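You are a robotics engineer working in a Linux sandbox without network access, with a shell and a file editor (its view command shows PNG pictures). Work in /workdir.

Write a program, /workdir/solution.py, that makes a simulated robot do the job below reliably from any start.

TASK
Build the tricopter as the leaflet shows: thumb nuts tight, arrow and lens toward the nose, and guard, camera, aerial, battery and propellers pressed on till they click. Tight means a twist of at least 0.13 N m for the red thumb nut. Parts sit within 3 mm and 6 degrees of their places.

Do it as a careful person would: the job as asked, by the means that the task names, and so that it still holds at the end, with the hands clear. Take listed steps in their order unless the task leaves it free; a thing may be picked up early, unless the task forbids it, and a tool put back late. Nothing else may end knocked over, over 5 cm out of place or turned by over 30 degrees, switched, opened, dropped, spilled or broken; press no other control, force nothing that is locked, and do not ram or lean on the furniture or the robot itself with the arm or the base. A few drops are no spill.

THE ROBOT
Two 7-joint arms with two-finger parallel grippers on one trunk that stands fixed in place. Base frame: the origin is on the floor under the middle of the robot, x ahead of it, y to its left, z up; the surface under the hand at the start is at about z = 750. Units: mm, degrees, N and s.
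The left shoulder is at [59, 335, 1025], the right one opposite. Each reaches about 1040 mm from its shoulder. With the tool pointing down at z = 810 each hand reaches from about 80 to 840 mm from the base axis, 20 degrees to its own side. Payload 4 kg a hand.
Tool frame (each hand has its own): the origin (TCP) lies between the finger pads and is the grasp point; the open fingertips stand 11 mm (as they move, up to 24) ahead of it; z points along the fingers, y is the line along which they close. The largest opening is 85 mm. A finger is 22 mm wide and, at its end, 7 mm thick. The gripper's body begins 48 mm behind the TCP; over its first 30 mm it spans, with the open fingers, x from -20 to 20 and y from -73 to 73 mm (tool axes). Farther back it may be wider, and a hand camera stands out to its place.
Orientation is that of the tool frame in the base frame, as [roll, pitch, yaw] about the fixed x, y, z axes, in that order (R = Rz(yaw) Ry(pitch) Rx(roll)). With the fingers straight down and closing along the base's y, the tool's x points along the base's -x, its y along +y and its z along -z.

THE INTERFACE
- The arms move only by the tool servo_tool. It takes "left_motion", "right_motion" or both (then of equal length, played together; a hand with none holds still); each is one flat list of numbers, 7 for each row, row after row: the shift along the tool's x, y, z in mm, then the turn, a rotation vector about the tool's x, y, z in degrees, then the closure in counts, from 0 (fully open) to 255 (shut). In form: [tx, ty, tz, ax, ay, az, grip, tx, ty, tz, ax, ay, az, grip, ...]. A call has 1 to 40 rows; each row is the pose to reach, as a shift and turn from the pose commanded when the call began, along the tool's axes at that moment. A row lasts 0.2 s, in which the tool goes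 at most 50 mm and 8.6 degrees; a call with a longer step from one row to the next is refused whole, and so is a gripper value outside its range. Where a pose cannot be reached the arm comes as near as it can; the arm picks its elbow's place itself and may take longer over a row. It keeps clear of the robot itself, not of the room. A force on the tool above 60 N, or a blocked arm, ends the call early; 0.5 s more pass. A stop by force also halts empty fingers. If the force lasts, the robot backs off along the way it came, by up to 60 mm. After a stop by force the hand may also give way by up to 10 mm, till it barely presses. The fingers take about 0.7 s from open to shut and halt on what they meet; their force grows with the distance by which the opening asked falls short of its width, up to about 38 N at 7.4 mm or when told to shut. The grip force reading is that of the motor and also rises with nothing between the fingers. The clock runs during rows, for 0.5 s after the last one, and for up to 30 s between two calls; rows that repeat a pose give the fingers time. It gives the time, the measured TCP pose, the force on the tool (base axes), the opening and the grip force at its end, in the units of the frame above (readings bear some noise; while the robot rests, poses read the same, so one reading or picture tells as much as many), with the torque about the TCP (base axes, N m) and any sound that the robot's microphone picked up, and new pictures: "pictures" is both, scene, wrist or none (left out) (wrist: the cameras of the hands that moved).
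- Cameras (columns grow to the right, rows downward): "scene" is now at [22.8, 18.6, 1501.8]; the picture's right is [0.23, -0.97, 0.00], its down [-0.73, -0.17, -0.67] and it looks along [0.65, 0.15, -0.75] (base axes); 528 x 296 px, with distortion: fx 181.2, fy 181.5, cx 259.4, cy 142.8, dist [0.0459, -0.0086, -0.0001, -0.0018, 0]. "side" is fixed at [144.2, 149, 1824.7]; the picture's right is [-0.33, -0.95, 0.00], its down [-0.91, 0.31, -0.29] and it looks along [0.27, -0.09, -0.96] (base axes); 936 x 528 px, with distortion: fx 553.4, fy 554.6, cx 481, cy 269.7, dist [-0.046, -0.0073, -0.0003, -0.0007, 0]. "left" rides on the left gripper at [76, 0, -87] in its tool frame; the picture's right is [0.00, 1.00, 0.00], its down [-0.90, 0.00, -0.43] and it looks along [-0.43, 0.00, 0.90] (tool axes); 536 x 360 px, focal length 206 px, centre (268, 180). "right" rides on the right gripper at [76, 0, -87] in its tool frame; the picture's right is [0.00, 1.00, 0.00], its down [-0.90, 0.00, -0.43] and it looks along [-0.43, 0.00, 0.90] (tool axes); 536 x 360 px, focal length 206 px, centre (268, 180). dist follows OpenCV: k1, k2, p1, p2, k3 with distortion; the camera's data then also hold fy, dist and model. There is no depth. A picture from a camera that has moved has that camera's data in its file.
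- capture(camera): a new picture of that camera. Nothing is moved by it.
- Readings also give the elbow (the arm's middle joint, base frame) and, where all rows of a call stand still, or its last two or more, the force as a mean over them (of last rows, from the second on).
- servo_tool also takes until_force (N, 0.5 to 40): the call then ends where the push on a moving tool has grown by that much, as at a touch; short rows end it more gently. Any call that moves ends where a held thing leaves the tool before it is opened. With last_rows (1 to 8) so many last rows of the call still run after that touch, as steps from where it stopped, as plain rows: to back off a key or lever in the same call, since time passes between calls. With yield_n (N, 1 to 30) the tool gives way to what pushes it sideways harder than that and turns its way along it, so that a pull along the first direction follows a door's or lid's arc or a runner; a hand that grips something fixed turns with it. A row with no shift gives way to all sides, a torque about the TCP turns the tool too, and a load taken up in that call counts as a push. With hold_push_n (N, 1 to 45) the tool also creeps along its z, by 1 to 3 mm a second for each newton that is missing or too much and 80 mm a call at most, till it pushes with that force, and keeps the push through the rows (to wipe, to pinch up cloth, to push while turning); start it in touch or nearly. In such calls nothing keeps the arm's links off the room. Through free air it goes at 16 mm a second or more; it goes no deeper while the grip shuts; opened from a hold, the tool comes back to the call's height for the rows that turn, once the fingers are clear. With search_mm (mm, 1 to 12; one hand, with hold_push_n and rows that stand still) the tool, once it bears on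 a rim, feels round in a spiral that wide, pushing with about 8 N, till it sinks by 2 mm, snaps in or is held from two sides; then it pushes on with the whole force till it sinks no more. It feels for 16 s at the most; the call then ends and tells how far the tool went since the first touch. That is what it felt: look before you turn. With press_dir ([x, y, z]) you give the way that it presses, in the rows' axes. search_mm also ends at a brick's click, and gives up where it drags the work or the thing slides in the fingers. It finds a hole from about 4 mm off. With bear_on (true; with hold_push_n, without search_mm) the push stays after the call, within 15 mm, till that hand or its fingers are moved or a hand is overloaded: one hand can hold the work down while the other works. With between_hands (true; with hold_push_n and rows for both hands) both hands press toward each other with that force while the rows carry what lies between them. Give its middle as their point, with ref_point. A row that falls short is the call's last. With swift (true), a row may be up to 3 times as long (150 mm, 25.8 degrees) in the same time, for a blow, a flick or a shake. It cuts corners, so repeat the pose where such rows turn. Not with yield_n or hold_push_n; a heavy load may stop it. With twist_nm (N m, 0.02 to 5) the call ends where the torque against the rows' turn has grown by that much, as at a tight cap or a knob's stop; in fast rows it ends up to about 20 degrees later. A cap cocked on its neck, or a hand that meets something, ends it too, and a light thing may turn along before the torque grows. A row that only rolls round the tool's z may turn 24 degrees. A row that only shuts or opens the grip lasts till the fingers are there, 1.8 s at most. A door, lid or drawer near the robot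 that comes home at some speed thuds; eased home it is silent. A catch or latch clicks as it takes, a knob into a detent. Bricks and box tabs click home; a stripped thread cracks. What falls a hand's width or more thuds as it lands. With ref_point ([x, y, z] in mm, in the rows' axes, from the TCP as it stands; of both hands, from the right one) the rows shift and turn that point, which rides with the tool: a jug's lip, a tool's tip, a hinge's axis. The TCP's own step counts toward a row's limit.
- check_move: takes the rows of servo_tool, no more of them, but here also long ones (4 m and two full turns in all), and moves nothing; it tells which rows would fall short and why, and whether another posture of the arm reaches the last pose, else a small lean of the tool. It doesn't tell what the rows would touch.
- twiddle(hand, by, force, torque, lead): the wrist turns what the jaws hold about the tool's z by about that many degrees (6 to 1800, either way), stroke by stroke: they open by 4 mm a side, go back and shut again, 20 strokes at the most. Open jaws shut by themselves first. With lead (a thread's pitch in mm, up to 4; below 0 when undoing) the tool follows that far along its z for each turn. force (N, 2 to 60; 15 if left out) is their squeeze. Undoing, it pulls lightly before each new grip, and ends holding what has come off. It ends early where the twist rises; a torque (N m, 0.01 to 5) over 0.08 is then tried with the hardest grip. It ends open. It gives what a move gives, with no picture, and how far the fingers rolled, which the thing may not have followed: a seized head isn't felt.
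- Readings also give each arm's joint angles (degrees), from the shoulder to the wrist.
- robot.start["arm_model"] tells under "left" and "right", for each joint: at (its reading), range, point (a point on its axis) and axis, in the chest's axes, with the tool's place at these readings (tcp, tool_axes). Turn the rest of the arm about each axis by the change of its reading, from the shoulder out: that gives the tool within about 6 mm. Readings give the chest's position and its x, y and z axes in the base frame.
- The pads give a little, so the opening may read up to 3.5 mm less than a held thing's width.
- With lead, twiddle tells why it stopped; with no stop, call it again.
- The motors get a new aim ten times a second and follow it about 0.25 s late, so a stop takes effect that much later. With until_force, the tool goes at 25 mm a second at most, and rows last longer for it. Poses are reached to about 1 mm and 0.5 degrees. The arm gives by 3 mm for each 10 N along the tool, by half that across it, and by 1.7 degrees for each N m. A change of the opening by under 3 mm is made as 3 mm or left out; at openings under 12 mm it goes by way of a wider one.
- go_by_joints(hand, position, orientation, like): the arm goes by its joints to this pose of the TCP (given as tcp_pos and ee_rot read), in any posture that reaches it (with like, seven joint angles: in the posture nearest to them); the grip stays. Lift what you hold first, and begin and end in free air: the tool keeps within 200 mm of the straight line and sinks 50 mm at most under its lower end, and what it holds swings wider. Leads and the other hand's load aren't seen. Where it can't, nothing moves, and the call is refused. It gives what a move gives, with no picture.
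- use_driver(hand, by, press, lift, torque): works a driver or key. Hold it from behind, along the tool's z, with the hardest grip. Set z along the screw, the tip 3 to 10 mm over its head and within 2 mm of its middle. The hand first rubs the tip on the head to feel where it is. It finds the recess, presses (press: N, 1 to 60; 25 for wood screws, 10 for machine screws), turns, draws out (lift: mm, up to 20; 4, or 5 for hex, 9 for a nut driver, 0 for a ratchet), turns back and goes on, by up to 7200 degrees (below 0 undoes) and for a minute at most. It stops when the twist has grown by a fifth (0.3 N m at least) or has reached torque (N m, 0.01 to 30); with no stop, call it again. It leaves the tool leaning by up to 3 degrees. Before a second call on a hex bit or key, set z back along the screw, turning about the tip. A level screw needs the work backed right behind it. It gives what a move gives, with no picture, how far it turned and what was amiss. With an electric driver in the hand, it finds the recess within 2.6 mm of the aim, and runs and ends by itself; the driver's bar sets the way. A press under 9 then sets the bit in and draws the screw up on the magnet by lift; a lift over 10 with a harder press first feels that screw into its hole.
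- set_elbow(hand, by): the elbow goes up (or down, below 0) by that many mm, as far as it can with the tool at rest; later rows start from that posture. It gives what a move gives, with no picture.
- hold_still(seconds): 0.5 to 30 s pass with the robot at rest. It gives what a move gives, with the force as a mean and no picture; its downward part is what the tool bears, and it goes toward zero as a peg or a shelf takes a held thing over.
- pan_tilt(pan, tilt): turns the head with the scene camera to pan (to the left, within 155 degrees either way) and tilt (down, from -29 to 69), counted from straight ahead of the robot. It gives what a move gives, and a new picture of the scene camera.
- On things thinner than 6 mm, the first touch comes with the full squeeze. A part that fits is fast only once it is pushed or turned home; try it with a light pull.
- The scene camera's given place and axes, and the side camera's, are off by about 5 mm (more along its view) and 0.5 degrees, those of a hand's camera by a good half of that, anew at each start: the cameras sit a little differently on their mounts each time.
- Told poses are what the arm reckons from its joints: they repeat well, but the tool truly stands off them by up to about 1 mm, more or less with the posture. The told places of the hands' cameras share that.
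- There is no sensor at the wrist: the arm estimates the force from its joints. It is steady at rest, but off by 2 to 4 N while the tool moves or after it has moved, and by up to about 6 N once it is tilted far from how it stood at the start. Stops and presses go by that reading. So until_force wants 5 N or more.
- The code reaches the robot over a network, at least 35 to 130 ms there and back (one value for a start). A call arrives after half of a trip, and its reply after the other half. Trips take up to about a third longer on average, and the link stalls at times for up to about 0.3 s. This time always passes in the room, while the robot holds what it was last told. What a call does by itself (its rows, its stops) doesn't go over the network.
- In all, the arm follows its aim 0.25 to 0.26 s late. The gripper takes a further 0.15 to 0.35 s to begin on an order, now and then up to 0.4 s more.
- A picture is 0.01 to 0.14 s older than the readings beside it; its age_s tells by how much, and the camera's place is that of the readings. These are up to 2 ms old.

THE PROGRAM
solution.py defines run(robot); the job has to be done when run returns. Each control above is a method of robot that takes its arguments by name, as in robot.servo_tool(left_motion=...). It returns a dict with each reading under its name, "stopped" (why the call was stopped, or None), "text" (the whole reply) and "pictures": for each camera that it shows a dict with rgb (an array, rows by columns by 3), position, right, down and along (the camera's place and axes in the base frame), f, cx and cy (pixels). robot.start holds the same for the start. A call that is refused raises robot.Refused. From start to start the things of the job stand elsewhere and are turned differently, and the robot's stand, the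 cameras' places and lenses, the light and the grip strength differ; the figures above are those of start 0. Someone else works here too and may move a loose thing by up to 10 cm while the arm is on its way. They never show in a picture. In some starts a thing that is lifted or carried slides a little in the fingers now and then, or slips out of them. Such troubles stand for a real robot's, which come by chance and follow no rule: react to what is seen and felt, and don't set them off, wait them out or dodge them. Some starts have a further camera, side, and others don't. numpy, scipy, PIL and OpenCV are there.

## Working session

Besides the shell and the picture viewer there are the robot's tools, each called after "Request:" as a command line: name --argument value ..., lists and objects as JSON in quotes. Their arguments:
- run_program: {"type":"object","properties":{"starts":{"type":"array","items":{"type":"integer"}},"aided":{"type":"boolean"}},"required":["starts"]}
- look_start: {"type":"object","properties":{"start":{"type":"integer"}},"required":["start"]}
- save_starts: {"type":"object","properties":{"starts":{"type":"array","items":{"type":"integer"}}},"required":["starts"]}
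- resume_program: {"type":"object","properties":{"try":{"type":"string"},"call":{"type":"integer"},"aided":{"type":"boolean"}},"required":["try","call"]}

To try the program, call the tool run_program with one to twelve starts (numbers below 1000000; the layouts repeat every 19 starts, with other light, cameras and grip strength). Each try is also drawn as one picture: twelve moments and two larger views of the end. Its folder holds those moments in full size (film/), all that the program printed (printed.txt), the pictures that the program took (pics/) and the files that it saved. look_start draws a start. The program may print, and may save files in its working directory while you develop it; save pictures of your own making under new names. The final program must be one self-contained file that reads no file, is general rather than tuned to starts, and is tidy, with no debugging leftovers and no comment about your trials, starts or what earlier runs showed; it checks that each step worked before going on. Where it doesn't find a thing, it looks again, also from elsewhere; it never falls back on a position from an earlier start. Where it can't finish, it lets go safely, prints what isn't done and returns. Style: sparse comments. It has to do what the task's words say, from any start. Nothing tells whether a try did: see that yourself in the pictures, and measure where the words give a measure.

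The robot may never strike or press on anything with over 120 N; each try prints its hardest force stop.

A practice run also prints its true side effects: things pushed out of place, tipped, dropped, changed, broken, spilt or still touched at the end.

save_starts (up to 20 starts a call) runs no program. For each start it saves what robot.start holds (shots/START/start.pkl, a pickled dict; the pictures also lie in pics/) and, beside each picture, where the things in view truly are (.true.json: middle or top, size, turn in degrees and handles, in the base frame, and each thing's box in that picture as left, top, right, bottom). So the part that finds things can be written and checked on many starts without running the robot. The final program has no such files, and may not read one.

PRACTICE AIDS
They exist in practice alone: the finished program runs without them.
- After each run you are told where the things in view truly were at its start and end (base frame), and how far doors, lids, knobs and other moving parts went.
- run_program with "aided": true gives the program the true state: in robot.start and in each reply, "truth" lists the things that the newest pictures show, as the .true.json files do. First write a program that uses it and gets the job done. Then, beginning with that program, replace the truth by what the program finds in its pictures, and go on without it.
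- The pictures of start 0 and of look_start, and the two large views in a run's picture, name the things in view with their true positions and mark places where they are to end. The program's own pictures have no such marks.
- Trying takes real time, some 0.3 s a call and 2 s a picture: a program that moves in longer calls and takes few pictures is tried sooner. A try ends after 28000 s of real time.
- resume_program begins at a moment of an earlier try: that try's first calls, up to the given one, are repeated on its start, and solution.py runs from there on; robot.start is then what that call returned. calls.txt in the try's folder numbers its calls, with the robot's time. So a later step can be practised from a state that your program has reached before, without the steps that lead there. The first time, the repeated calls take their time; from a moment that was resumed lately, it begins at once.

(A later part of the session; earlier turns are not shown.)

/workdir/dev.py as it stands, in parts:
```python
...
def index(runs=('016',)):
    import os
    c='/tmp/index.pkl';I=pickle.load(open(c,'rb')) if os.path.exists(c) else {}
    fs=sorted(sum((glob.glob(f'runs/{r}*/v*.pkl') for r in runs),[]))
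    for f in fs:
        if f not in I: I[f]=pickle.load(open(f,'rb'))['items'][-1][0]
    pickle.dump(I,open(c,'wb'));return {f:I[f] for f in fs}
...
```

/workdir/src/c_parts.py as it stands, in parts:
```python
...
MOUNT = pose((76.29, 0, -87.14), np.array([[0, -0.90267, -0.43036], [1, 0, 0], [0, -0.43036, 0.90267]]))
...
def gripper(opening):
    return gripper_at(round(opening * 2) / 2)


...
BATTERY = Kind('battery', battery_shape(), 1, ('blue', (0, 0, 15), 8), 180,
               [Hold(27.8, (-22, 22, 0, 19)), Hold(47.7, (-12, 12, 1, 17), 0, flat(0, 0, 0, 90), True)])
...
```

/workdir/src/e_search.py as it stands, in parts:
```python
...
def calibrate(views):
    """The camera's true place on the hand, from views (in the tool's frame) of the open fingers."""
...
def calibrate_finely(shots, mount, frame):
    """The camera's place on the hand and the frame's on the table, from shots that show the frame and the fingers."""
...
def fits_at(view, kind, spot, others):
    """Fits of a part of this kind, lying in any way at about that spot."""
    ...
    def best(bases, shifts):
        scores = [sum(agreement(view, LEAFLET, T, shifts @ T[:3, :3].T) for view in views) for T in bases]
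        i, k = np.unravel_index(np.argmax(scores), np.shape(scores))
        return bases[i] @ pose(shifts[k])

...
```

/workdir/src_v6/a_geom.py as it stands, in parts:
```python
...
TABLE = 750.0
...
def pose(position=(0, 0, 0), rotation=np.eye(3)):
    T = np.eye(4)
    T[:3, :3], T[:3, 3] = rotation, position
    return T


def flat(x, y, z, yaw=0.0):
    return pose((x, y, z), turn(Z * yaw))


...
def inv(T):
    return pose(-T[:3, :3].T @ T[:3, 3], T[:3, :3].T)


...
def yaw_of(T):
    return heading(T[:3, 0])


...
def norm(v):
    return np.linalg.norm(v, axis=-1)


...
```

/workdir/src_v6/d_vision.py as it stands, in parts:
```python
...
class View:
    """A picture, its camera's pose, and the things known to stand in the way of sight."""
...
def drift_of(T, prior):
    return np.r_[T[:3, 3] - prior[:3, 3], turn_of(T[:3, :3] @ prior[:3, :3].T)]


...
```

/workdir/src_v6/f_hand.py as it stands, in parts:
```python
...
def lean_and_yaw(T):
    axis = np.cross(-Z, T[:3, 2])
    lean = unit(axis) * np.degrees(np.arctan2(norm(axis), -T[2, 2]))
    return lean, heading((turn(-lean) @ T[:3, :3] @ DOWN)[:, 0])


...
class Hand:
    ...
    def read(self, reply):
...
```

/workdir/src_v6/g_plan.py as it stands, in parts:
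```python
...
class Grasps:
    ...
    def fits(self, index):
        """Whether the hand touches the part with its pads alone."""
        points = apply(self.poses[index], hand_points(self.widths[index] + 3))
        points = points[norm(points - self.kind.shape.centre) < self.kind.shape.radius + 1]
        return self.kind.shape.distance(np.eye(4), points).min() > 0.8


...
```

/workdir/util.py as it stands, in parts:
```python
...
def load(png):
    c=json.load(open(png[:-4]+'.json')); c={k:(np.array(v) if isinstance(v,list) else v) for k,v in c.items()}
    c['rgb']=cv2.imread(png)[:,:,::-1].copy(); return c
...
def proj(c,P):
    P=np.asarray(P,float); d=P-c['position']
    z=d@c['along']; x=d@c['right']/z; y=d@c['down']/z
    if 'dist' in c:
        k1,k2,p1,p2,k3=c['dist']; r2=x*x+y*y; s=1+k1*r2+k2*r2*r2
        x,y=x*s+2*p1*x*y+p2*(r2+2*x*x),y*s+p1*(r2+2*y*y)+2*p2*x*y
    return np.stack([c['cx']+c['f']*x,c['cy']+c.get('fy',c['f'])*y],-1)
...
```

View /tmp/a.png

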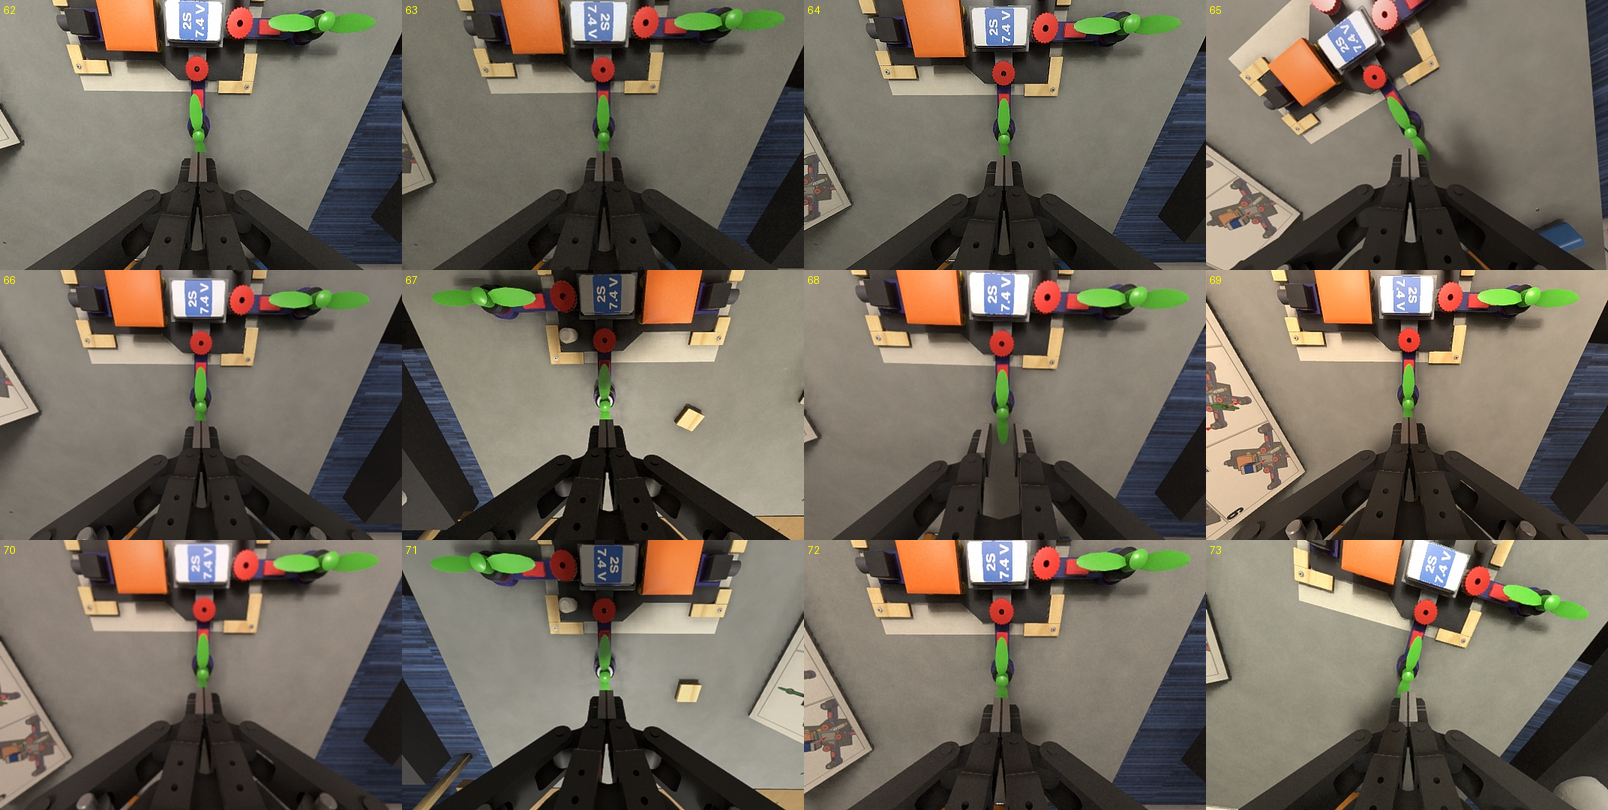

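Request:
run_program --starts '[74,75,76,77,78,79,80,81,82,83,84,85]'

```text
start 74: the program ran to its end; ended at 1340 s after 523 calls; force stops 0; side effects: none; picture: runs/036_start74/film.png
truly, at the start (base frame, mm): motor arm middle [500.0, 298.0, 768.0], turned 177.0 degrees; motor arm middle [413.0, 104.0, 768.0], turned -96.0 degrees; motor arm middle [548.0, 179.0, 768.0], turned -144.0 degrees; clamp plate middle [669.0, 223.0, 756.0], turned -178.0 degrees; damper sleeve middle [736.0, 85.0, 756.0], turned 116.0 degrees; damper sleeve middle [634.0, 140.0, 756.0], turned 38.0 degrees; damper sleeve middle [692.0, -391.0, 756.0], turned -9.0 degrees; damper sleeve middle [428.0, -167.0, 756.0], turned -69.0 degrees; flight board middle [725.0, -231.0, 764.0], turned -122.0 degrees; red thumb nut middle [383.0, -110.0, 757.0], turned 171.0 degrees; red thumb nut middle [426.0, 203.0, 757.0], turned -54.0 degrees; red thumb nut middle [727.0, -161.0, 757.0], turned -22.0 degrees; board guard middle [640.0, -330.0, 760.0], turned -139.0 degrees; small camera middle [499.0, -152.0, 760.0], turned 139.0 degrees; flight battery middle [422.0, -243.0, 759.0], turned 154.0 degrees; stub aerial middle [731.0, -74.0, 756.0], turned -143.0 degrees
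truly, at the end (base frame, mm): motor arm middle [552.0, -85.0, 768.0], turned -89.0 degrees; motor arm middle [486.0, -20.0, 769.0], turned 180.0 degrees; motor arm middle [551.0, 46.0, 768.0], turned 90.0 degrees; clamp plate middle [543.0, -20.0, 768.0], turned -90.0 degrees; damper sleeve middle [593.0, -36.0, 760.0], turned 115.0 degrees; damper sleeve middle [626.0, -4.0, 760.0], turned 25.0 degrees; damper sleeve middle [626.0, -36.0, 760.0], turned 20.0 degrees; damper sleeve middle [593.0, -4.0, 760.0], turned -84.0 degrees; flight board middle [610.0, -19.0, 770.0], turned -89.0 degrees; red thumb nut middle [551.0, 17.0, 773.0], turned 126.0 degrees; red thumb nut middle [552.0, -57.0, 773.0], turned -128.0 degrees; red thumb nut middle [514.0, -20.0, 773.0], turned -52.0 degrees; board guard middle [609.0, -20.0, 779.0], turned -180.0 degrees; small camera middle [664.0, -19.0, 765.0], turned -90.0 degrees; flight battery middle [554.0, -20.0, 775.0], turned 90.0 degrees; stub aerial middle [516.0, -52.0, 773.0], turned -40.0 degrees
the tricopter is built

start 75: the program ran to its end; ended at 1267 s after 512 calls; force stops 0; side effects: none; picture: runs/036_start75/film.png
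truly, at the start (base frame, mm): motor arm middle [649.0, 64.0, 768.0], turned 1.0 degrees; motor arm middle [550.0, 214.0, 768.0], turned -7.0 degrees; motor arm middle [409.0, 81.0, 768.0], turned 158.0 degrees; clamp plate middle [755.0, 259.0, 756.0], turned -170.0 degrees; damper sleeve middle [657.0, 22.0, 756.0], turned 104.0 degrees; damper sleeve middle [561.0, 62.0, 756.0], turned -20.0 degrees; damper sleeve middle [595.0, -221.0, 756.0], turned 58.0 degrees; damper sleeve middle [598.0, -176.0, 756.0], turned -37.0 degrees; flight board middle [631.0, -274.0, 764.0], turned -84.0 degrees; red thumb nut middle [709.0, 151.0, 757.0], turned -173.0 degrees; red thumb nut middle [390.0, -94.0, 757.0], turned -85.0 degrees; red thumb nut middle [701.0, -63.0, 757.0], turned -164.0 degrees; board guard middle [418.0, -208.0, 760.0], turned -110.0 degrees; small camera middle [485.0, -210.0, 760.0], turned -129.0 degrees; flight battery middle [701.0, -266.0, 759.0], turned 147.0 degrees; stub aerial middle [374.0, -409.0, 756.0], turned -68.0 degrees
truly, at the end (base frame, mm): motor arm middle [436.0, -71.0, 769.0], turned -179.0 degrees; motor arm middle [500.0, -5.0, 768.0], turned 92.0 degrees; motor arm middle [502.0, -135.0, 768.0], turned -89.0 degrees; clamp plate middle [493.0, -70.0, 768.0], turned -90.0 degrees; damper sleeve middle [543.0, -86.0, 760.0], turned 134.0 degrees; damper sleeve middle [575.0, -54.0, 760.0], turned -34.0 degrees; damper sleeve middle [543.0, -54.0, 760.0], turned 58.0 degrees; damper sleeve middle [575.0, -86.0, 760.0], turned -22.0 degrees; flight board middle [559.0, -70.0, 770.0], turned -90.0 degrees; red thumb nut middle [464.0, -70.0, 773.0], turned 119.0 degrees; red thumb nut middle [501.0, -107.0, 773.0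], turned -112.0 degrees; red thumb nut middle [501.0, -33.0, 773.0], turned 168.0 degrees; board guard middle [559.0, -70.0, 779.0], turned -90.0 degrees; small camera middle [613.0, -70.0, 765.0], turned -90.0 degrees; flight battery middle [504.0, -70.0, 775.0], turned 91.0 degrees; stub aerial middle [465.0, -102.0, 773.0], turned -30.0 degrees
the tricopter is built

start 76: the program ran to its end; ended at 1371 s after 540 calls; force stops 0; side effects: none; picture: runs/036_start76/film.png
truly, at the start (base frame, mm): motor arm middle [356.0, 234.0, 768.0], turned -105.0 degrees; motor arm middle [316.0, 100.0, 768.0], turned -91.0 degrees; motor arm middle [457.0, 322.0, 768.0], turned 100.0 degrees; clamp plate middle [564.0, 321.0, 756.0], turned -72.0 degrees; damper sleeve middle [560.0, 167.0, 756.0], turned 154.0 degrees; damper sleeve middle [425.0, -70.0, 756.0], turned 84.0 degrees; damper sleeve middle [513.0, 135.0, 756.0], turned 149.0 degrees; damper sleeve middle [587.0, -145.0, 756.0], turned -114.0 degrees; flight board middle [640.0, -195.0, 764.0], turned -69.0 degrees; red thumb nut middle [509.0, 190.0, 757.0], turned 151.0 degrees; red thumb nut middle [499.0, -108.0, 757.0], turned -54.0 degrees; red thumb nut middle [404.0, 143.0, 757.0], turned -135.0 degrees; board guard middle [562.0, -91.0, 760.0], turned -70.0 degrees; small camera middle [780.0, -267.0, 760.0], turned 31.0 degrees; flight battery middle [434.0, -195.0, 759.0], turned -80.0 degrees; stub aerial middle [417.0, -249.0, 756.0], turned -68.0 degrees
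truly, at the end (base frame, mm): motor arm middle [436.0, 31.0, 769.0], turned 178.0 degrees; motor arm middle [500.0, -35.0, 768.0], turned -91.0 degrees; motor arm middle [502.0, 95.0, 768.0], turned 90.0 degrees; clamp plate middle [493.0, 30.0, 768.0], turned -90.0 degrees; damper sleeve middle [576.0, 46.0, 760.0], turned 98.0 degrees; damper sleeve middle [544.0, 14.0, 760.0], turned 157.0 degrees; damper sleeve middle [543.0, 46.0, 760.0], turned -99.0 degrees; flight board middle [560.0, 30.0, 770.0], turned -90.0 degrees; red thumb nut middle [502.0, 67.0, 773.0], turned 91.0 degrees; red thumb nut middle [501.0, -7.0, 773.0], turned -69.0 degrees; red thumb nut middle [464.0, 30.0, 773.0], turned 178.0 degrees; board guard middle [559.0, 30.0, 779.0], turned -90.0 degrees; small camera middle [614.0, 30.0, 765.0], turned -91.0 degrees; flight battery middle [504.0, 30.0, 775.0], turned -89.0 degrees; stub aerial middle [465.0, -2.0, 773.0], turned -105.0 degrees; green propeller middle [396.0, 32.0, 786.0], turned 179.0 degrees
the tricopter is built

start 77: the program ran to its end; ended at 1245 s after 511 calls; force stops 0; side effects: none; picture: runs/036_start77/film.png
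truly, at the start (base frame, mm): motor arm middle [369.0, 281.0, 768.0], turned -54.0 degrees; motor arm middle [557.0, 274.0, 768.0], turned -108.0 degrees; motor arm middle [508.0, 141.0, 768.0], turned -146.0 degrees; clamp plate middle [723.0, 319.0, 756.0], turned 162.0 degrees; damper sleeve middle [516.0, -73.0, 756.0], turned -101.0 degrees; damper sleeve middle [624.0, 129.0, 756.0], turned 61.0 degrees; damper sleeve middle [390.0, -95.0, 756.0], turned 48.0 degrees; damper sleeve middle [543.0, -112.0, 756.0], turned 155.0 degrees; flight board middle [522.0, -212.0, 764.0], turned -55.0 degrees; red thumb nut middle [676.0, 131.0, 757.0], turned -131.0 degrees; red thumb nut middle [381.0, 10.0, 757.0], turned 19.0 degrees; red thumb nut middle [417.0, 153.0, 757.0], turned -177.0 degrees; board guard middle [339.0, -234.0, 760.0], turned 101.0 degrees; small camera middle [591.0, -281.0, 760.0], turned -115.0 degrees; flight battery middle [412.0, -309.0, 759.0], turned -75.0 degrees; stub aerial middle [567.0, -68.0, 756.0], turned 178.0 degrees
truly, at the end (base frame, mm): motor arm middle [436.0, 30.0, 769.0], turned -179.0 degrees; motor arm middle [502.0, -35.0, 768.0], turned -89.0 degrees; motor arm middle [501.0, 95.0, 768.0], turned 90.0 degrees; clamp plate middle [493.0, 30.0, 768.0], turned -90.0 degrees; damper sleeve middle [543.0, 15.0, 760.0], turned -72.0 degrees; damper sleeve middle [575.0, 14.0, 760.0], turned 46.0 degrees; damper sleeve middle [544.0, 47.0, 760.0], turned 94.0 degrees; damper sleeve middle [576.0, 46.0, 760.0], turned 169.0 degrees; flight board middle [560.0, 30.0, 770.0], turned -90.0 degrees; red thumb nut middle [502.0, 67.0, 773.0], turned 171.0 degrees; red thumb nut middle [464.0, 31.0, 773.0], turned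 -18.0 degrees; red thumb nut middle [501.0, -7.0, 773.0], turned 133.0 degrees; board guard middle [559.0, 30.0, 779.0], turned -90.0 degrees; small camera middle [614.0, 30.0, 765.0], turned -90.0 degrees; flight battery middle [504.0, 30.0, 775.0], turned -90.0 degrees; stub aerial middle [465.0, -1.0, 773.0], turned 43.0 degrees
the tricopter is built

start 78: the program ran to its end; ended at 1390 s after 532 calls; force stops 0; side effects: none; picture: runs/036_start78/film.png
truly, at the start (base frame, mm): motor arm middle [547.0, 185.0, 768.0], turned 173.0 degrees; motor arm middle [486.0, 314.0, 768.0], turned -73.0 degrees; motor arm middle [413.0, 198.0, 768.0], turned -18.0 degrees; clamp plate middle [607.0, 363.0, 756.0], turned 180.0 degrees; damper sleeve middle [457.0, 8.0, 756.0], turned 167.0 degrees; damper sleeve middle [711.0, -124.0, 756.0], turned 140.0 degrees; damper sleeve middle [602.0, 268.0, 756.0], turned -66.0 degrees; damper sleeve middle [719.0, -195.0, 756.0], turned 25.0 degrees; flight board middle [651.0, -85.0, 764.0], turned -110.0 degrees; red thumb nut middle [418.0, 319.0, 757.0], turned -101.0 degrees; red thumb nut middle [681.0, 260.0, 757.0], turned -113.0 degrees; red thumb nut middle [694.0, 357.0, 757.0], turned 141.0 degrees; board guard middle [649.0, -207.0, 760.0], turned 176.0 degrees; small camera middle [808.0, -249.0, 760.0], turned 123.0 degrees; flight battery middle [564.0, -129.0, 759.0], turned -79.0 degrees; stub aerial middle [636.0, -11.0, 756.0], turned 82.0 degrees
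truly, at the end (base frame, mm): motor arm middle [551.0, 145.0, 768.0], turned 91.0 degrees; motor arm middle [551.0, 15.0, 768.0], turned -90.0 degrees; motor arm middle [486.0, 81.0, 769.0], turned 180.0 degrees; clamp plate middle [543.0, 80.0, 768.0], turned -90.0 degrees; damper sleeve middle [626.0, 96.0, 760.0], turned -174.0 degrees; damper sleeve middle [593.0, 96.0, 760.0], turned 140.0 degrees; damper sleeve middle [625.0, 64.0, 760.0], turned -96.0 degrees; damper sleeve middle [593.0, 64.0, 760.0], turned 160.0 degrees; flight board middle [609.0, 80.0, 770.0], turned -90.0 degrees; red thumb nut middle [552.0, 117.0, 773.0], turned 179.0 degrees; red thumb nut middle [514.0, 81.0, 773.0], turned 171.0 degrees; red thumb nut middle [551.0, 43.0, 773.0], turned 63.0 degrees; board guard middle [609.0, 80.0, 779.0], turned 179.0 degrees; small camera middle [664.0, 80.0, 765.0], turned -90.0 degrees; flight battery middle [554.0, 80.0, 775.0], turned -91.0 degrees; stub aerial middle [515.0, 49.0, 773.0], turned 46.0 degrees
missed the battery
the tricopter is built

start 79: the program ran to its end; ended at 1303 s after 502 calls; force stops 0; side effects: none; picture: runs/036_start79/film.png
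truly, at the start (base frame, mm): motor arm middle [614.0, 195.0, 768.0], turned 171.0 degrees; motor arm middle [449.0, 2.0, 768.0], turned -65.0 degrees; motor arm middle [410.0, 317.0, 768.0], turned 149.0 degrees; clamp plate middle [704.0, 353.0, 756.0], turned -14.0 degrees; damper sleeve middle [660.0, -20.0, 756.0], turned -125.0 degrees; damper sleeve middle [418.0, 127.0, 756.0], turned 157.0 degrees; damper sleeve middle [710.0, 7.0, 756.0], turned 131.0 degrees; damper sleeve middle [459.0, -105.0, 756.0], turned 176.0 degrees; flight board middle [680.0, -70.0, 764.0], turned -91.0 degrees; red thumb nut middle [703.0, 275.0, 757.0], turned -75.0 degrees; red thumb nut middle [434.0, 177.0, 757.0], turned -45.0 degrees; red thumb nut middle [635.0, 250.0, 757.0], turned -57.0 degrees; board guard middle [413.0, -218.0, 760.0], turned 130.0 degrees; small camera middle [584.0, -134.0, 760.0], turned -63.0 degrees; flight battery middle [739.0, -298.0, 759.0], turned -162.0 degrees; stub aerial middle [377.0, -133.0, 756.0], turned -3.0 degrees
truly, at the end (base frame, mm): motor arm middle [551.0, 145.0, 768.0], turned 90.0 degrees; motor arm middle [486.0, 79.0, 769.0], turned -179.0 degrees; motor arm middle [552.0, 15.0, 768.0], turned -89.0 degrees; clamp plate middle [543.0, 80.0, 768.0], turned -90.0 degrees; damper sleeve middle [593.0, 64.0, 760.0], turned -155.0 degrees; damper sleeve middle [625.0, 96.0, 760.0], turned 158.0 degrees; damper sleeve middle [593.0, 96.0, 760.0], turned 116.0 degrees; damper sleeve middle [625.0, 64.0, 760.0], turned -170.0 degrees; flight board middle [609.0, 80.0, 770.0], turned -90.0 degrees; red thumb nut middle [514.0, 80.0, 773.0], turned -145.0 degrees; red thumb nut middle [551.0, 117.0, 773.0], turned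 -90.0 degrees; red thumb nut middle [551.0, 43.0, 773.0], turned -116.0 degrees; board guard middle [609.0, 80.0, 779.0], turned 0.0 degrees; small camera middle [664.0, 80.0, 765.0], turned -90.0 degrees; flight battery middle [554.0, 80.0, 775.0], turned 89.0 degrees; stub aerial middle [515.0, 48.0, 773.0], turned 8.0 degrees
the motor arm is not where it was
the tricopter is built

start 80: the program ran to its end; ended at 1232 s after 485 calls; force stops 0; side effects: none; picture: runs/036_start80/film.png
truly, at the start (base frame, mm): motor arm middle [534.0, 236.0, 768.0], turned 91.0 degrees; motor arm middle [412.0, 89.0, 768.0], turned 52.0 degrees; motor arm middle [422.0, 258.0, 768.0], turned 163.0 degrees; clamp plate middle [636.0, 370.0, 756.0], turned 67.0 degrees; damper sleeve middle [662.0, -262.0, 756.0], turned -105.0 degrees; damper sleeve middle [637.0, 155.0, 756.0], turned 67.0 degrees; damper sleeve middle [743.0, -214.0, 756.0], turned 144.0 degrees; damper sleeve middle [698.0, 179.0, 756.0], turned -129.0 degrees; flight board middle [745.0, -94.0, 764.0], turned -103.0 degrees; red thumb nut middle [403.0, 382.0, 757.0], turned 139.0 degrees; red thumb nut middle [493.0, 406.0, 757.0], turned 171.0 degrees; red thumb nut middle [627.0, 245.0, 757.0], turned -118.0 degrees; board guard middle [515.0, -47.0, 760.0], turned -24.0 degrees; small camera middle [699.0, -30.0, 760.0], turned -104.0 degrees; flight battery middle [428.0, -39.0, 759.0], turned 72.0 degrees; stub aerial middle [698.0, -188.0, 756.0], turned 91.0 degrees
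truly, at the end (base frame, mm): motor arm middle [551.0, 145.0, 768.0], turned 91.0 degrees; motor arm middle [486.0, 81.0, 769.0], turned 179.0 degrees; motor arm middle [551.0, 15.0, 768.0], turned -90.0 degrees; clamp plate middle [543.0, 80.0, 768.0], turned -90.0 degrees; damper sleeve middle [593.0, 64.0, 760.0], turned -166.0 degrees; damper sleeve middle [626.0, 96.0, 760.0], turned 51.0 degrees; damper sleeve middle [594.0, 96.0, 760.0], turned 142.0 degrees; damper sleeve middle [625.0, 64.0, 760.0], turned -145.0 degrees; flight board middle [610.0, 80.0, 770.0], turned -90.0 degrees; red thumb nut middle [552.0, 117.0, 773.0], turned 31.0 degrees; red thumb nut middle [514.0, 80.0, 773.0], turned 65.0 degrees; red thumb nut middle [551.0, 43.0, 773.0], turned 166.0 degrees; board guard middle [609.0, 80.0, 779.0], turned 0.0 degrees; small camera middle [664.0, 80.0, 765.0], turned -91.0 degrees; flight battery middle [554.0, 80.0, 775.0], turned 89.0 degrees; stub aerial middle [515.0, 48.0, 773.0], turned 44.0 degrees
the tricopter is built

start 81: the program ran to its end; ended at 1440 s after 552 calls; force stops 0; side effects: none; picture: runs/036_start81/film.png
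truly, at the start (base frame, mm): motor arm middle [459.0, 189.0, 768.0], turned -165.0 degrees; motor arm middle [472.0, 367.0, 768.0], turned -136.0 degrees; motor arm middle [562.0, 334.0, 768.0], turned -77.0 degrees; clamp plate middle [662.0, 234.0, 756.0], turned 90.0 degrees; damper sleeve middle [773.0, 2.0, 756.0], turned 171.0 degrees; damper sleeve middle [630.0, -167.0, 756.0], turned -90.0 degrees; damper sleeve middle [671.0, -166.0, 756.0], turned -166.0 degrees; damper sleeve middle [602.0, -61.0, 756.0], turned -95.0 degrees; flight board middle [662.0, -80.0, 764.0], turned -71.0 degrees; red thumb nut middle [565.0, 191.0, 757.0], turned -83.0 degrees; red thumb nut middle [701.0, 0.0, 757.0], turned -93.0 degrees; red thumb nut middle [758.0, 247.0, 757.0], turned 177.0 degrees; board guard middle [577.0, -136.0, 760.0], turned 155.0 degrees; small camera middle [465.0, -112.0, 760.0], turned -54.0 degrees; flight battery middle [783.0, -188.0, 759.0], turned 24.0 degrees; stub aerial middle [777.0, -66.0, 756.0], turned -3.0 degrees
truly, at the end (base frame, mm): motor arm middle [536.0, 80.0, 769.0], turned 180.0 degrees; motor arm middle [601.0, 15.0, 768.0], turned -90.0 degrees; motor arm middle [600.0, 146.0, 768.0], turned 91.0 degrees; clamp plate middle [593.0, 80.0, 768.0], turned -90.0 degrees; damper sleeve middle [643.0, 64.0, 760.0], turned 141.0 degrees; damper sleeve middle [675.0, 64.0, 760.0], turned -77.0 degrees; damper sleeve middle [643.0, 96.0, 760.0], turned -136.0 degrees; damper sleeve middle [675.0, 96.0, 760.0], turned -84.0 degrees; flight board middle [659.0, 81.0, 770.0], turned -90.0 degrees; red thumb nut middle [601.0, 43.0, 773.0], turned -143.0 degrees; red thumb nut middle [601.0, 117.0, 773.0], turned 158.0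 degrees; red thumb nut middle [564.0, 80.0, 773.0], turned 103.0 degrees; board guard middle [659.0, 80.0, 779.0], turned -180.0 degrees; small camera middle [714.0, 80.0, 765.0], turned -90.0 degrees; flight battery middle [604.0, 80.0, 775.0], turned -90.0 degrees; stub aerial middle [565.0, 48.0, 773.0], turned 52.0 degrees
the tricopter is built

start 82: the program ran to its end; ended at 1271 s after 506 calls; force stops 0; side effects: none; picture: runs/036_start82/film.png
truly, at the start (base frame, mm): motor arm middle [405.0, 236.0, 768.0], turned -114.0 degrees; motor arm middle [479.0, 265.0, 768.0], turned -92.0 degrees; motor arm middle [607.0, 134.0, 768.0], turned 97.0 degrees; clamp plate middle [682.0, 262.0, 756.0], turned -169.0 degrees; damper sleeve middle [458.0, -295.0, 756.0], turned 56.0 degrees; damper sleeve middle [506.0, -169.0, 756.0], turned 99.0 degrees; damper sleeve middle [360.0, -91.0, 756.0], turned 98.0 degrees; damper sleeve middle [582.0, -302.0, 756.0], turned 6.0 degrees; flight board middle [673.0, -159.0, 764.0], turned -51.0 degrees; red thumb nut middle [543.0, 111.0, 757.0], turned 178.0 degrees; red thumb nut middle [418.0, 88.0, 757.0], turned 126.0 degrees; red thumb nut middle [694.0, 109.0, 757.0], turned -135.0 degrees; board guard middle [539.0, -234.0, 760.0], turned 58.0 degrees; small camera middle [442.0, -68.0, 760.0], turned -16.0 degrees; flight battery middle [729.0, -23.0, 759.0], turned -179.0 degrees; stub aerial middle [392.0, -176.0, 756.0], turned -71.0 degrees
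truly, at the end (base frame, mm): motor arm middle [486.0, -21.0, 769.0], turned -179.0 degrees; motor arm middle [551.0, 45.0, 768.0], turned 90.0 degrees; motor arm middle [552.0, -85.0, 768.0], turned -89.0 degrees; clamp plate middle [544.0, -20.0, 768.0], turned -90.0 degrees; damper sleeve middle [594.0, -3.0, 760.0], turned 56.0 degrees; damper sleeve middle [626.0, -36.0, 760.0], turned 113.0 degrees; damper sleeve middle [594.0, -36.0, 760.0], turned 72.0 degrees; damper sleeve middle [625.0, -4.0, 760.0], turned 38.0 degrees; flight board middle [610.0, -19.0, 770.0], turned -90.0 degrees; red thumb nut middle [551.0, 17.0, 773.0], turned 127.0 degrees; red thumb nut middle [514.0, -20.0, 773.0], turned 58.0 degrees; red thumb nut middle [552.0, -57.0, 773.0], turned 144.0 degrees; board guard middle [609.0, -19.0, 779.0], turned 0.0 degrees; small camera middle [664.0, -19.0, 765.0], turned -90.0 degrees; flight battery middle [555.0, -20.0, 775.0], turned 89.0 degrees; stub aerial middle [515.0, -52.0, 773.0], turned -17.0 degrees
the tricopter is built

start 83: the program ran to its end; ended at 1381 s after 519 calls; force stops 0; side effects: none; picture: runs/036_start83/film.png
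truly, at the start (base frame, mm): motor arm middle [379.0, 227.0, 768.0], turned 98.0 degrees; motor arm middle [427.0, 368.0, 768.0], turned -76.0 degrees; motor arm middle [566.0, 222.0, 768.0], turned 107.0 degrees; clamp plate middle [694.0, 227.0, 756.0], turned 73.0 degrees; damper sleeve middle [564.0, -138.0, 756.0], turned 58.0 degrees; damper sleeve middle [754.0, -84.0, 756.0], turned -162.0 degrees; damper sleeve middle [762.0, 312.0, 756.0], turned 10.0 degrees; damper sleeve middle [694.0, -122.0, 756.0], turned 85.0 degrees; flight board middle [568.0, -48.0, 764.0], turned -111.0 degrees; red thumb nut middle [585.0, 365.0, 757.0], turned -139.0 degrees; red thumb nut middle [467.0, 233.0, 757.0], turned 115.0 degrees; red thumb nut middle [656.0, 385.0, 757.0], turned -107.0 degrees; board guard middle [643.0, -46.0, 760.0], turned -16.0 degrees; small camera middle [476.0, -41.0, 760.0], turned 23.0 degrees; flight battery middle [513.0, -207.0, 759.0], turned -110.0 degrees; stub aerial middle [442.0, 49.0, 756.0], turned -84.0 degrees
truly, at the end (base frame, mm): motor arm middle [552.0, 15.0, 768.0], turned -88.0 degrees; motor arm middle [486.0, 80.0, 769.0], turned -178.0 degrees; motor arm middle [550.0, 146.0, 768.0], turned 92.0 degrees; clamp plate middle [543.0, 81.0, 768.0], turned -90.0 degrees; damper sleeve middle [625.0, 64.0, 760.0], turned 71.0 degrees; damper sleeve middle [625.0, 97.0, 760.0], turned -147.0 degrees; damper sleeve middle [593.0, 97.0, 760.0], turned 175.0 degrees; damper sleeve middle [593.0, 65.0, 760.0], turned 71.0 degrees; flight board middle [610.0, 81.0, 770.0], turned -90.0 degrees; red thumb nut middle [551.0, 117.0, 773.0], turned 36.0 degrees; red thumb nut middle [514.0, 80.0, 773.0], turned 162.0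 degrees; board guard middle [609.0, 80.0, 779.0], turned 0.0 degrees; small camera middle [664.0, 80.0, 765.0], turned -91.0 degrees; flight battery middle [554.0, 81.0, 775.0], turned -91.0 degrees; stub aerial middle [515.0, 48.0, 773.0], turned 132.0 degrees; green propeller middle [446.0, 78.0, 786.0], turned 0.0 degrees
the motor arm is not where it was
the tricopter is built

start 84: the program ran to its end; ended at 1355 s after 537 calls; force stops 0; side effects: none; picture: runs/036_start84/film.png
truly, at the start (base frame, mm): motor arm middle [540.0, 209.0, 768.0], turned 159.0 degrees; motor arm middle [527.0, 320.0, 768.0], turned 60.0 degrees; motor arm middle [371.0, 126.0, 768.0], turned -81.0 degrees; clamp plate middle [832.0, 325.0, 756.0], turned 47.0 degrees; damper sleeve middle [617.0, -42.0, 756.0], turned 7.0 degrees; damper sleeve middle [400.0, -139.0, 756.0], turned -151.0 degrees; damper sleeve middle [610.0, -147.0, 756.0], turned 51.0 degrees; damper sleeve middle [687.0, -56.0, 756.0], turned -51.0 degrees; flight board middle [719.0, -118.0, 764.0], turned -68.0 degrees; red thumb nut middle [631.0, 217.0, 757.0], turned 124.0 degrees; red thumb nut middle [449.0, 218.0, 757.0], turned -39.0 degrees; red thumb nut middle [717.0, 78.0, 757.0], turned 155.0 degrees; board guard middle [528.0, -169.0, 760.0], turned -138.0 degrees; small camera middle [444.0, 99.0, 760.0], turned 108.0 degrees; flight battery middle [626.0, -252.0, 759.0], turned -103.0 degrees; stub aerial middle [460.0, -71.0, 756.0], turned 116.0 degrees
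truly, at the end (base frame, mm): motor arm middle [552.0, 15.0, 768.0], turned -89.0 degrees; motor arm middle [551.0, 145.0, 768.0], turned 90.0 degrees; motor arm middle [486.0, 79.0, 769.0], turned -178.0 degrees; clamp plate middle [543.0, 80.0, 768.0], turned -90.0 degrees; damper sleeve middle [625.0, 64.0, 760.0], turned 38.0 degrees; damper sleeve middle [625.0, 96.0, 760.0], turned -122.0 degrees; damper sleeve middle [593.0, 64.0, 760.0], turned 34.0 degrees; damper sleeve middle [593.0, 96.0, 760.0], turned -65.0 degrees; flight board middle [609.0, 80.0, 770.0], turned -90.0 degrees; red thumb nut middle [514.0, 80.0, 773.0], turned 73.0 degrees; red thumb nut middle [551.0, 43.0, 773.0], turned -99.0 degrees; red thumb nut middle [551.0, 117.0, 773.0], turned 94.0 degrees; board guard middle [609.0, 80.0, 779.0], turned 180.0 degrees; small camera middle [664.0, 80.0, 765.0], turned -90.0 degrees; flight battery middle [554.0, 80.0, 775.0], turned -90.0 degrees; stub aerial middle [515.0, 48.0, 773.0], turned 0.0 degrees
the motor arm slid in the fingers
the tricopter is built

start 85: the program ran to its end; ended at 1292 s after 520 calls; force stops 0; side effects: none; picture: runs/036_start85/film.png
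truly, at the start (base frame, mm): motor arm middle [427.0, 174.0, 768.0], turned -83.0 degrees; motor arm middle [734.0, 253.0, 768.0], turned -94.0 degrees; motor arm middle [629.0, 153.0, 768.0], turned -58.0 degrees; clamp plate middle [580.0, 300.0, 756.0], turned 47.0 degrees; damper sleeve middle [742.0, -274.0, 756.0], turned -84.0 degrees; damper sleeve middle [527.0, 154.0, 756.0], turned -103.0 degrees; damper sleeve middle [739.0, 70.0, 756.0], turned 132.0 degrees; damper sleeve middle [741.0, -99.0, 756.0], turned -139.0 degrees; flight board middle [696.0, -155.0, 764.0], turned -64.0 degrees; red thumb nut middle [443.0, 77.0, 757.0], turned 147.0 degrees; red thumb nut middle [473.0, 312.0, 757.0], turned 29.0 degrees; red thumb nut middle [657.0, -83.0, 757.0], turned -155.0 degrees; board guard middle [487.0, -284.0, 760.0], turned 23.0 degrees; small camera middle [741.0, -212.0, 760.0], turned -95.0 degrees; flight battery middle [601.0, -212.0, 759.0], turned -92.0 degrees; stub aerial middle [622.0, -265.0, 756.0], turned 165.0 degrees
truly, at the end (base frame, mm): motor arm middle [552.0, -34.0, 768.0], turned -89.0 degrees; motor arm middle [486.0, 30.0, 769.0], turned -179.0 degrees; motor arm middle [551.0, 96.0, 768.0], turned 91.0 degrees; clamp plate middle [543.0, 30.0, 768.0], turned -90.0 degrees; damper sleeve middle [626.0, 47.0, 760.0], turned -52.0 degrees; damper sleeve middle [593.0, 15.0, 760.0], turned 146.0 degrees; damper sleeve middle [593.0, 46.0, 760.0], turned -139.0 degrees; flight board middle [610.0, 31.0, 770.0], turned -90.0 degrees; red thumb nut middle [552.0, 68.0, 773.0], turned 118.0 degrees; red thumb nut middle [514.0, 31.0, 773.0], turned -46.0 degrees; red thumb nut middle [551.0, -6.0, 773.0], turned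 156.0 degrees; board guard middle [609.0, 30.0, 779.0], turned 0.0 degrees; small camera middle [664.0, 30.0, 765.0], turned -90.0 degrees; flight battery middle [554.0, 30.0, 775.0], turned -91.0 degrees; stub aerial middle [515.0, -1.0, 773.0], turned 42.0 degrees; green propeller middle [447.0, 30.0, 786.0], turned 0.0 degrees
the tricopter is built
```

```bash
cd /workdir && cat > t33.py <<'EOF'
import glob, json, os, numpy as np
from PIL import Image, ImageDraw
from util import load, proj
def pics(s): return [p for p in sorted(glob.glob(f'runs/036_start{s}/pics/*.png')) if not os.path.basename(p).startswith('000')]
def crop(p,P,half=60,size=300,tag=''):
    c=load(p); u,v=proj(c,np.array(P,float))
    im=Image.fromarray(c['rgb']).crop((int(u-half),int(v-half),int(u+half),int(v+half))).resize((size,size),Image.LANCZOS)
    ImageDraw.Draw(im).text((4,4),tag+' '+os.path.basename(p)[:-4],fill='cyan'); return im
def near(s,P,d=200):
    out=[]
    for p in pics(s):
        c=load(p); u,v=proj(c,np.array(P,float))
        if np.linalg.norm(c['position']-P)<d and 50<u<486 and 30<v<240: out.append(p)
    return out
if __name__=='__main__':
    tiles=[]
    for s,P in ((76,(560,30,765)),(85,(610,31,765))):
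        ps=near(s,P); best=[]
        for p in ps:
            c=load(p); n=0
            for dx in (-16,16):
                for dy in (-16,16):
                    u,v=proj(c,np.array([P[0]+dx,P[1]+dy,760.])).round().astype(int); w=c['rgb'][max(0,v-6):v+7,max(0,u-6):u+7].astype(float)
                    n+=min(20,((w[...,0]>1.6*w[...,2])&(w[...,1]>0.75*w[...,0])&(w[...,1]<1.1*w[...,0])&(w[...,0]>90)).sum())
            best.append((n,p))
        top=[p for n,p in best if n>=max(best)[0]-2]
        tiles+=[crop(p,P,tag=str(s)) for p in top[-2:]]
    P=(551,43,775); tiles+=[crop(p,P,80,tag='83') for p in near(83,P,260)[-2:]]
    M=Image.new('RGB',(300*len(tiles),300))
    for i,t in enumerate(tiles): M.paste(t,(300*i,0))
    M.save('/tmp/a.png')
    tiles=[]
    P=(564,-129,760); ps=near(78,P,175)
    print([os.path.basename(p) for p in ps])
    M=Image.new('RGB',(402*4,270*3))
    allp=pics(78); late=[p for p in ps if int(os.path.basename(p)[:3])>440]
    k=allp.index(late[0]) if late else 0
    rows=[allp[k:k+4]]
    for s in (79,83): rows.append(pics(s)[12:16])
    for r,row in enumerate(rows):
        for i,p in enumerate(row):
            im=Image.open(p).convert('RGB').resize((402,270),Image.LANCZOS); ImageDraw.Draw(im).text((4,4),p.split('/')[1][-2:]+' '+os.path.basename(p),fill='cyan'); M.paste(im,(402*i,270*r))
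    M.save('/tmp/b.png')
EOF
python t33.py
```

```text
['040_left.png', '044_left.png', '429_right.png', '497_left.png', '506_right.png', '510_right.png', '512_right.png', '513_right.png', '514_right.png', '516_right.png', '517_right.png', '520_right.png']
```

View /tmp/a.png

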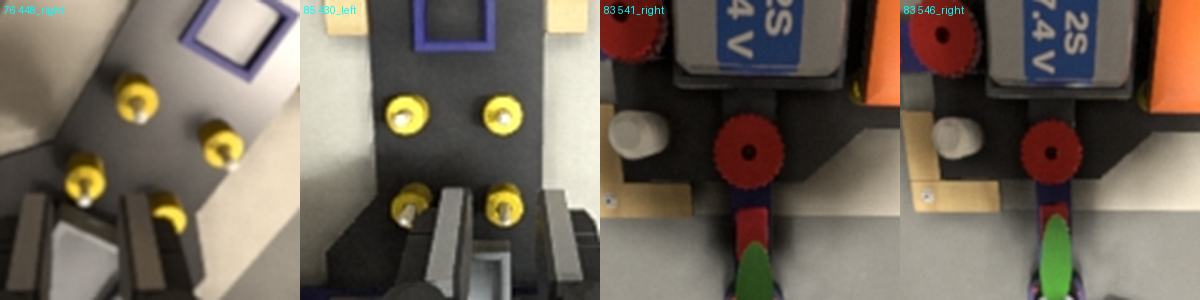

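View /tmp/b.png

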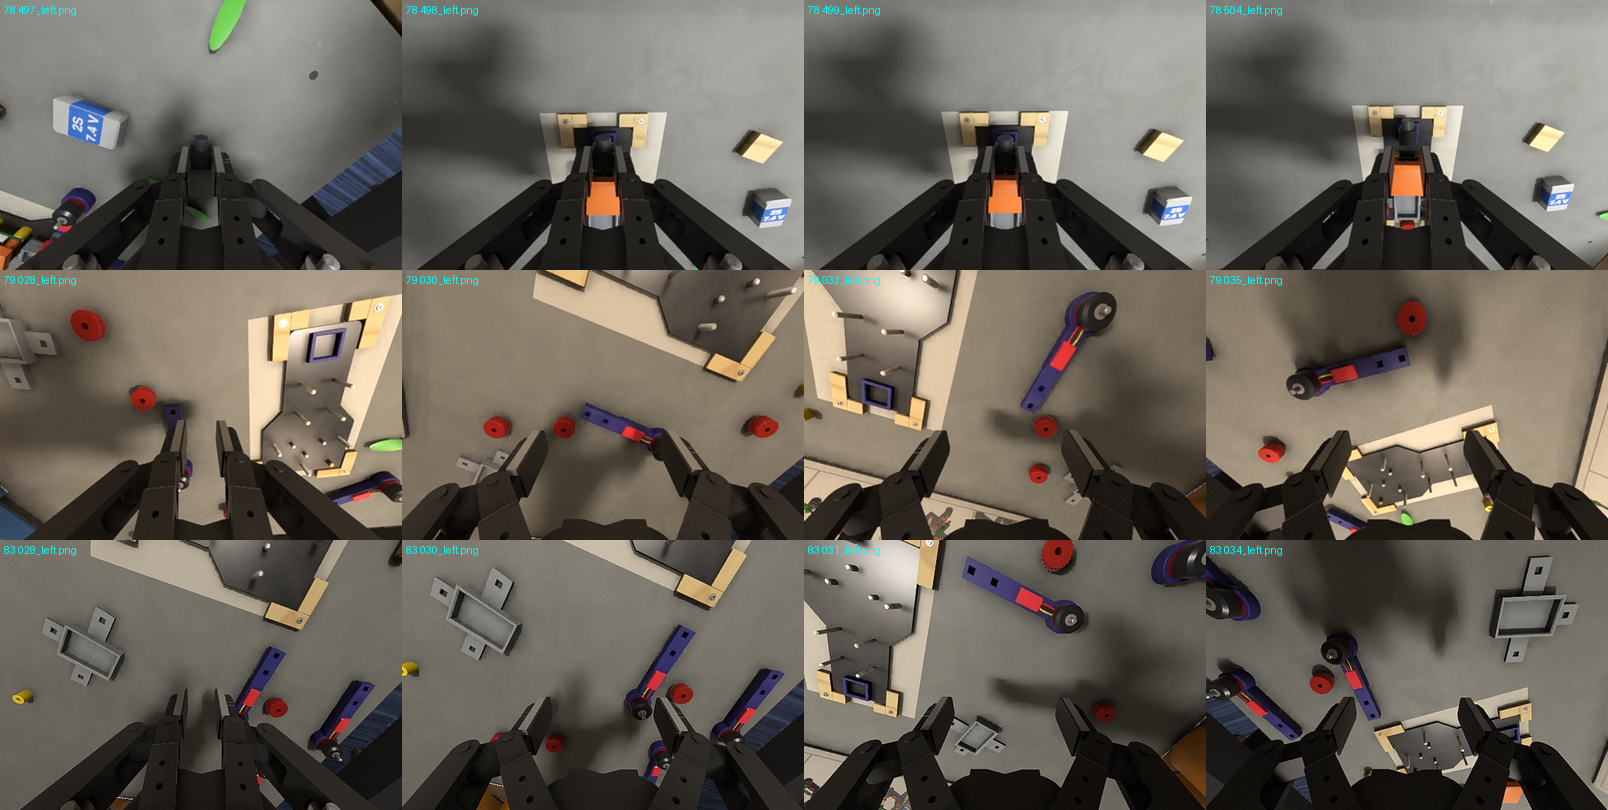

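```bash
cd /workdir && python - <<'EOF'
from PIL import Image, ImageDraw
M=Image.new('RGB',(402*4,270))
for i,n in enumerate(('506','510','512','513')):
    im=Image.open(f'runs/036_start78/pics/{n}_right.png').convert('RGB').resize((402,270),Image.LANCZOS); ImageDraw.Draw(im).text((4,4),n,fill='cyan'); M.paste(im,(402*i,0))
M.save('/tmp/a.png')
EOF
cmp solution.py final_v3.py && cmp solution.py runs/036_start74/solution.py && echo "solution.py is the tested file"; grep -c "open(\|pickle\|DEV" solution.py; cat runs/036_start*/printed.txt | sort | uniq -c
```

```text
solution.py is the tested file
0
      1 missed the battery
      2 the motor arm is not where it was
      1 the motor arm slid in the fingers
     12 the tricopter is built
```

View /tmp/a.png

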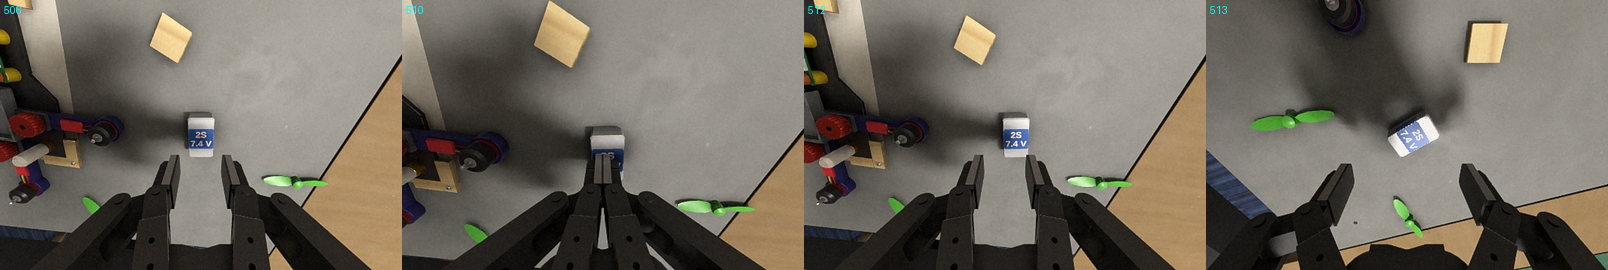

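```bash
cd /workdir && cat > t34.py <<'EOF'
exec(open('t30.py').read().split('old=fits_at')[0])
d='runs/036_start78/pics/'
pics=[p for p in sorted(glob.glob(d+'*_right.png'))]
def raw(p):
    c=json.load(open(p[:-4]+'.json')); u,_,v=np.linalg.svd(np.c_[c['right'],c['down'],c['along']])
    return cv2.imread(p)[:,:,::-1].copy(),np.array([c['f'],c['cx']-.5,c['cy']-.5]),pose(c['position'],u@v)@inv(MOUNT)
own=[raw(p) for p in pics[1:4]]
mount=inv(calibrate([View(r[0],MOUNT,own[0][1]) for r in [raw(pics[0])]+own]).T)@MOUNT
fr=flat(551.3,80.3,TABLE,0)
mount,fr=calibrate_finely([raw(p) for p in pics[4:7]],mount,fr); print('mount',drift_of(mount,MOUNT),'frame',fr[:3,3])
def V(n,op):
    rgb,lens,T=raw(d+n+'_right.png'); return View(rgb,T@mount,lens,[(gripper(op),T,1.5)]),T
for n,op in (('506',40),('510',0),('512',40),('513',85),('514',85),('516',85),('517',40),('520',28)):
    v,T=V(n,op); fits=sorted(fits_at(v,BATTERY,np.array([564,-129,765.]),[]),key=lambda f:-f.score)
    print(n,'tool',T[:3,3],'lean',lean_and_yaw(T),[(round(f.score,2),*f.T[:3,3].round(1),round(yaw_of(f.T))) for f in fits[:2]])
EOF
python t34.py; sed -n '/^def battery_shape/,/^def /p' src/c_parts.py
```

```text
mount [ 3.28 -0.18 -0.91 -0.16  0.23 -0.06] frame [549.83  80.52 750.03]
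506 tool [ 560.11 -128.3   831.09] lean (array([-0.16,  0.3 ,  0.  ]), -169.22874448857067) [(0.84, 563.4, -128.1, 749.9, 11), (0.84, 563.4, -128.1, 749.9, -169)]
510 tool [ 562.43 -128.77  792.43] lean (array([ 0.15,  0.16, -0.  ]), -169.5727463257509) [(0.43, 565.2, -132.8, 750.0, -168), (0.42, 565.2, -132.8, 749.9, 12)]
512 tool [ 561.39 -128.4   831.55] lean (array([ 0.17,  0.25, -0.  ]), -169.53077674866807) [(0.88, 566.6, -140.0, 750.2, 12), (0.88, 566.6, -140.0, 750.2, -168)]
513 tool [ 556.02 -148.92  818.2 ] lean (array([ 0.11, -0.26,  0.  ]), -110.22657844457105) [(0.83, 566.6, -140.7, 749.8, 11), (0.83, 566.6, -140.7, 749.8, -169)]
514 tool [ 584.35 -135.18  818.31] lean (array([-0.02, -0.03,  0.  ]), -19.96155991441643) [(0.89, 565.9, -139.9, 750.0, 12), (0.87, 565.9, -139.9, 750.0, -168)]
516 tool [ 555.99 -106.95  818.79] lean (array([ 0.25,  0.05, -0.  ]), 110.03282044039463) [(0.77, 566.6, -139.8, 750.0, 11)]
517 tool [ 563.45 -139.78  830.17] lean (array([ 0.08, -0.05,  0.  ]), -168.35598443542676) [(0.84, 566.7, -140.1, 749.7, 12)]
520 tool [ 564.02 -140.92  787.9 ] lean (array([ 0.05,  0.5 , -0.  ]), -168.3605973290055) [(0.58, 566.8, -140.3, 750.0, 12)]
def battery_shape():
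    s = Shape()
    corner = np.array([(23.85, 12.8), (22.75, 13.9)])
    outline = np.r_[corner, corner[::-1] * [-1, 1], -corner, corner[::-1] * [1, -1]]
    s.prism(outline, 0.6, 17.1, 'any', crease=True, solid=False)
    s.solids.append(np.r_[lifted(outline, 0.6, 17.1), lifted(rectangle(-22.9, 22.9, -12.9, 12.9), 0, 19)])
    for end in (1, -1):
        s.wall((-12 * end, -13.9 * end), (12 * end, -13.9 * end), 0.6, 17.1, 'blue')
        s.line((12.1 * end, -12.9, 19), (12.1 * end, 12.9, 19), Z, Z, X * end, 'blue')
        s.line((22.9 * end, -12.9, 19), (22.9 * end, 12.9, 19), Z, Z, X * end, 'any')
        for side in (1, -1):
            s.line((12 * end, 13.9 * side, 1), (12 * end, 13.9 * side, 17), Y * side, Y * side, X * end, 'blue')
        s.skin(np.array([(18 * end, y, 19) for y in range(-9, 10, 3)]), Z, 'any')
        s.skin(np.array([(x, 13.9 * end, z) for x in (-8, 0, 8) for z in (6, 13)]), Y * end, 'blue')
        s.skin(np.array([(x, y * end, 19) for x, y in ((10, 11), (7, 11), (4, 11), (10.5, 8))]), Z, 'blue')
    return s.done()


def camera_shape():
```

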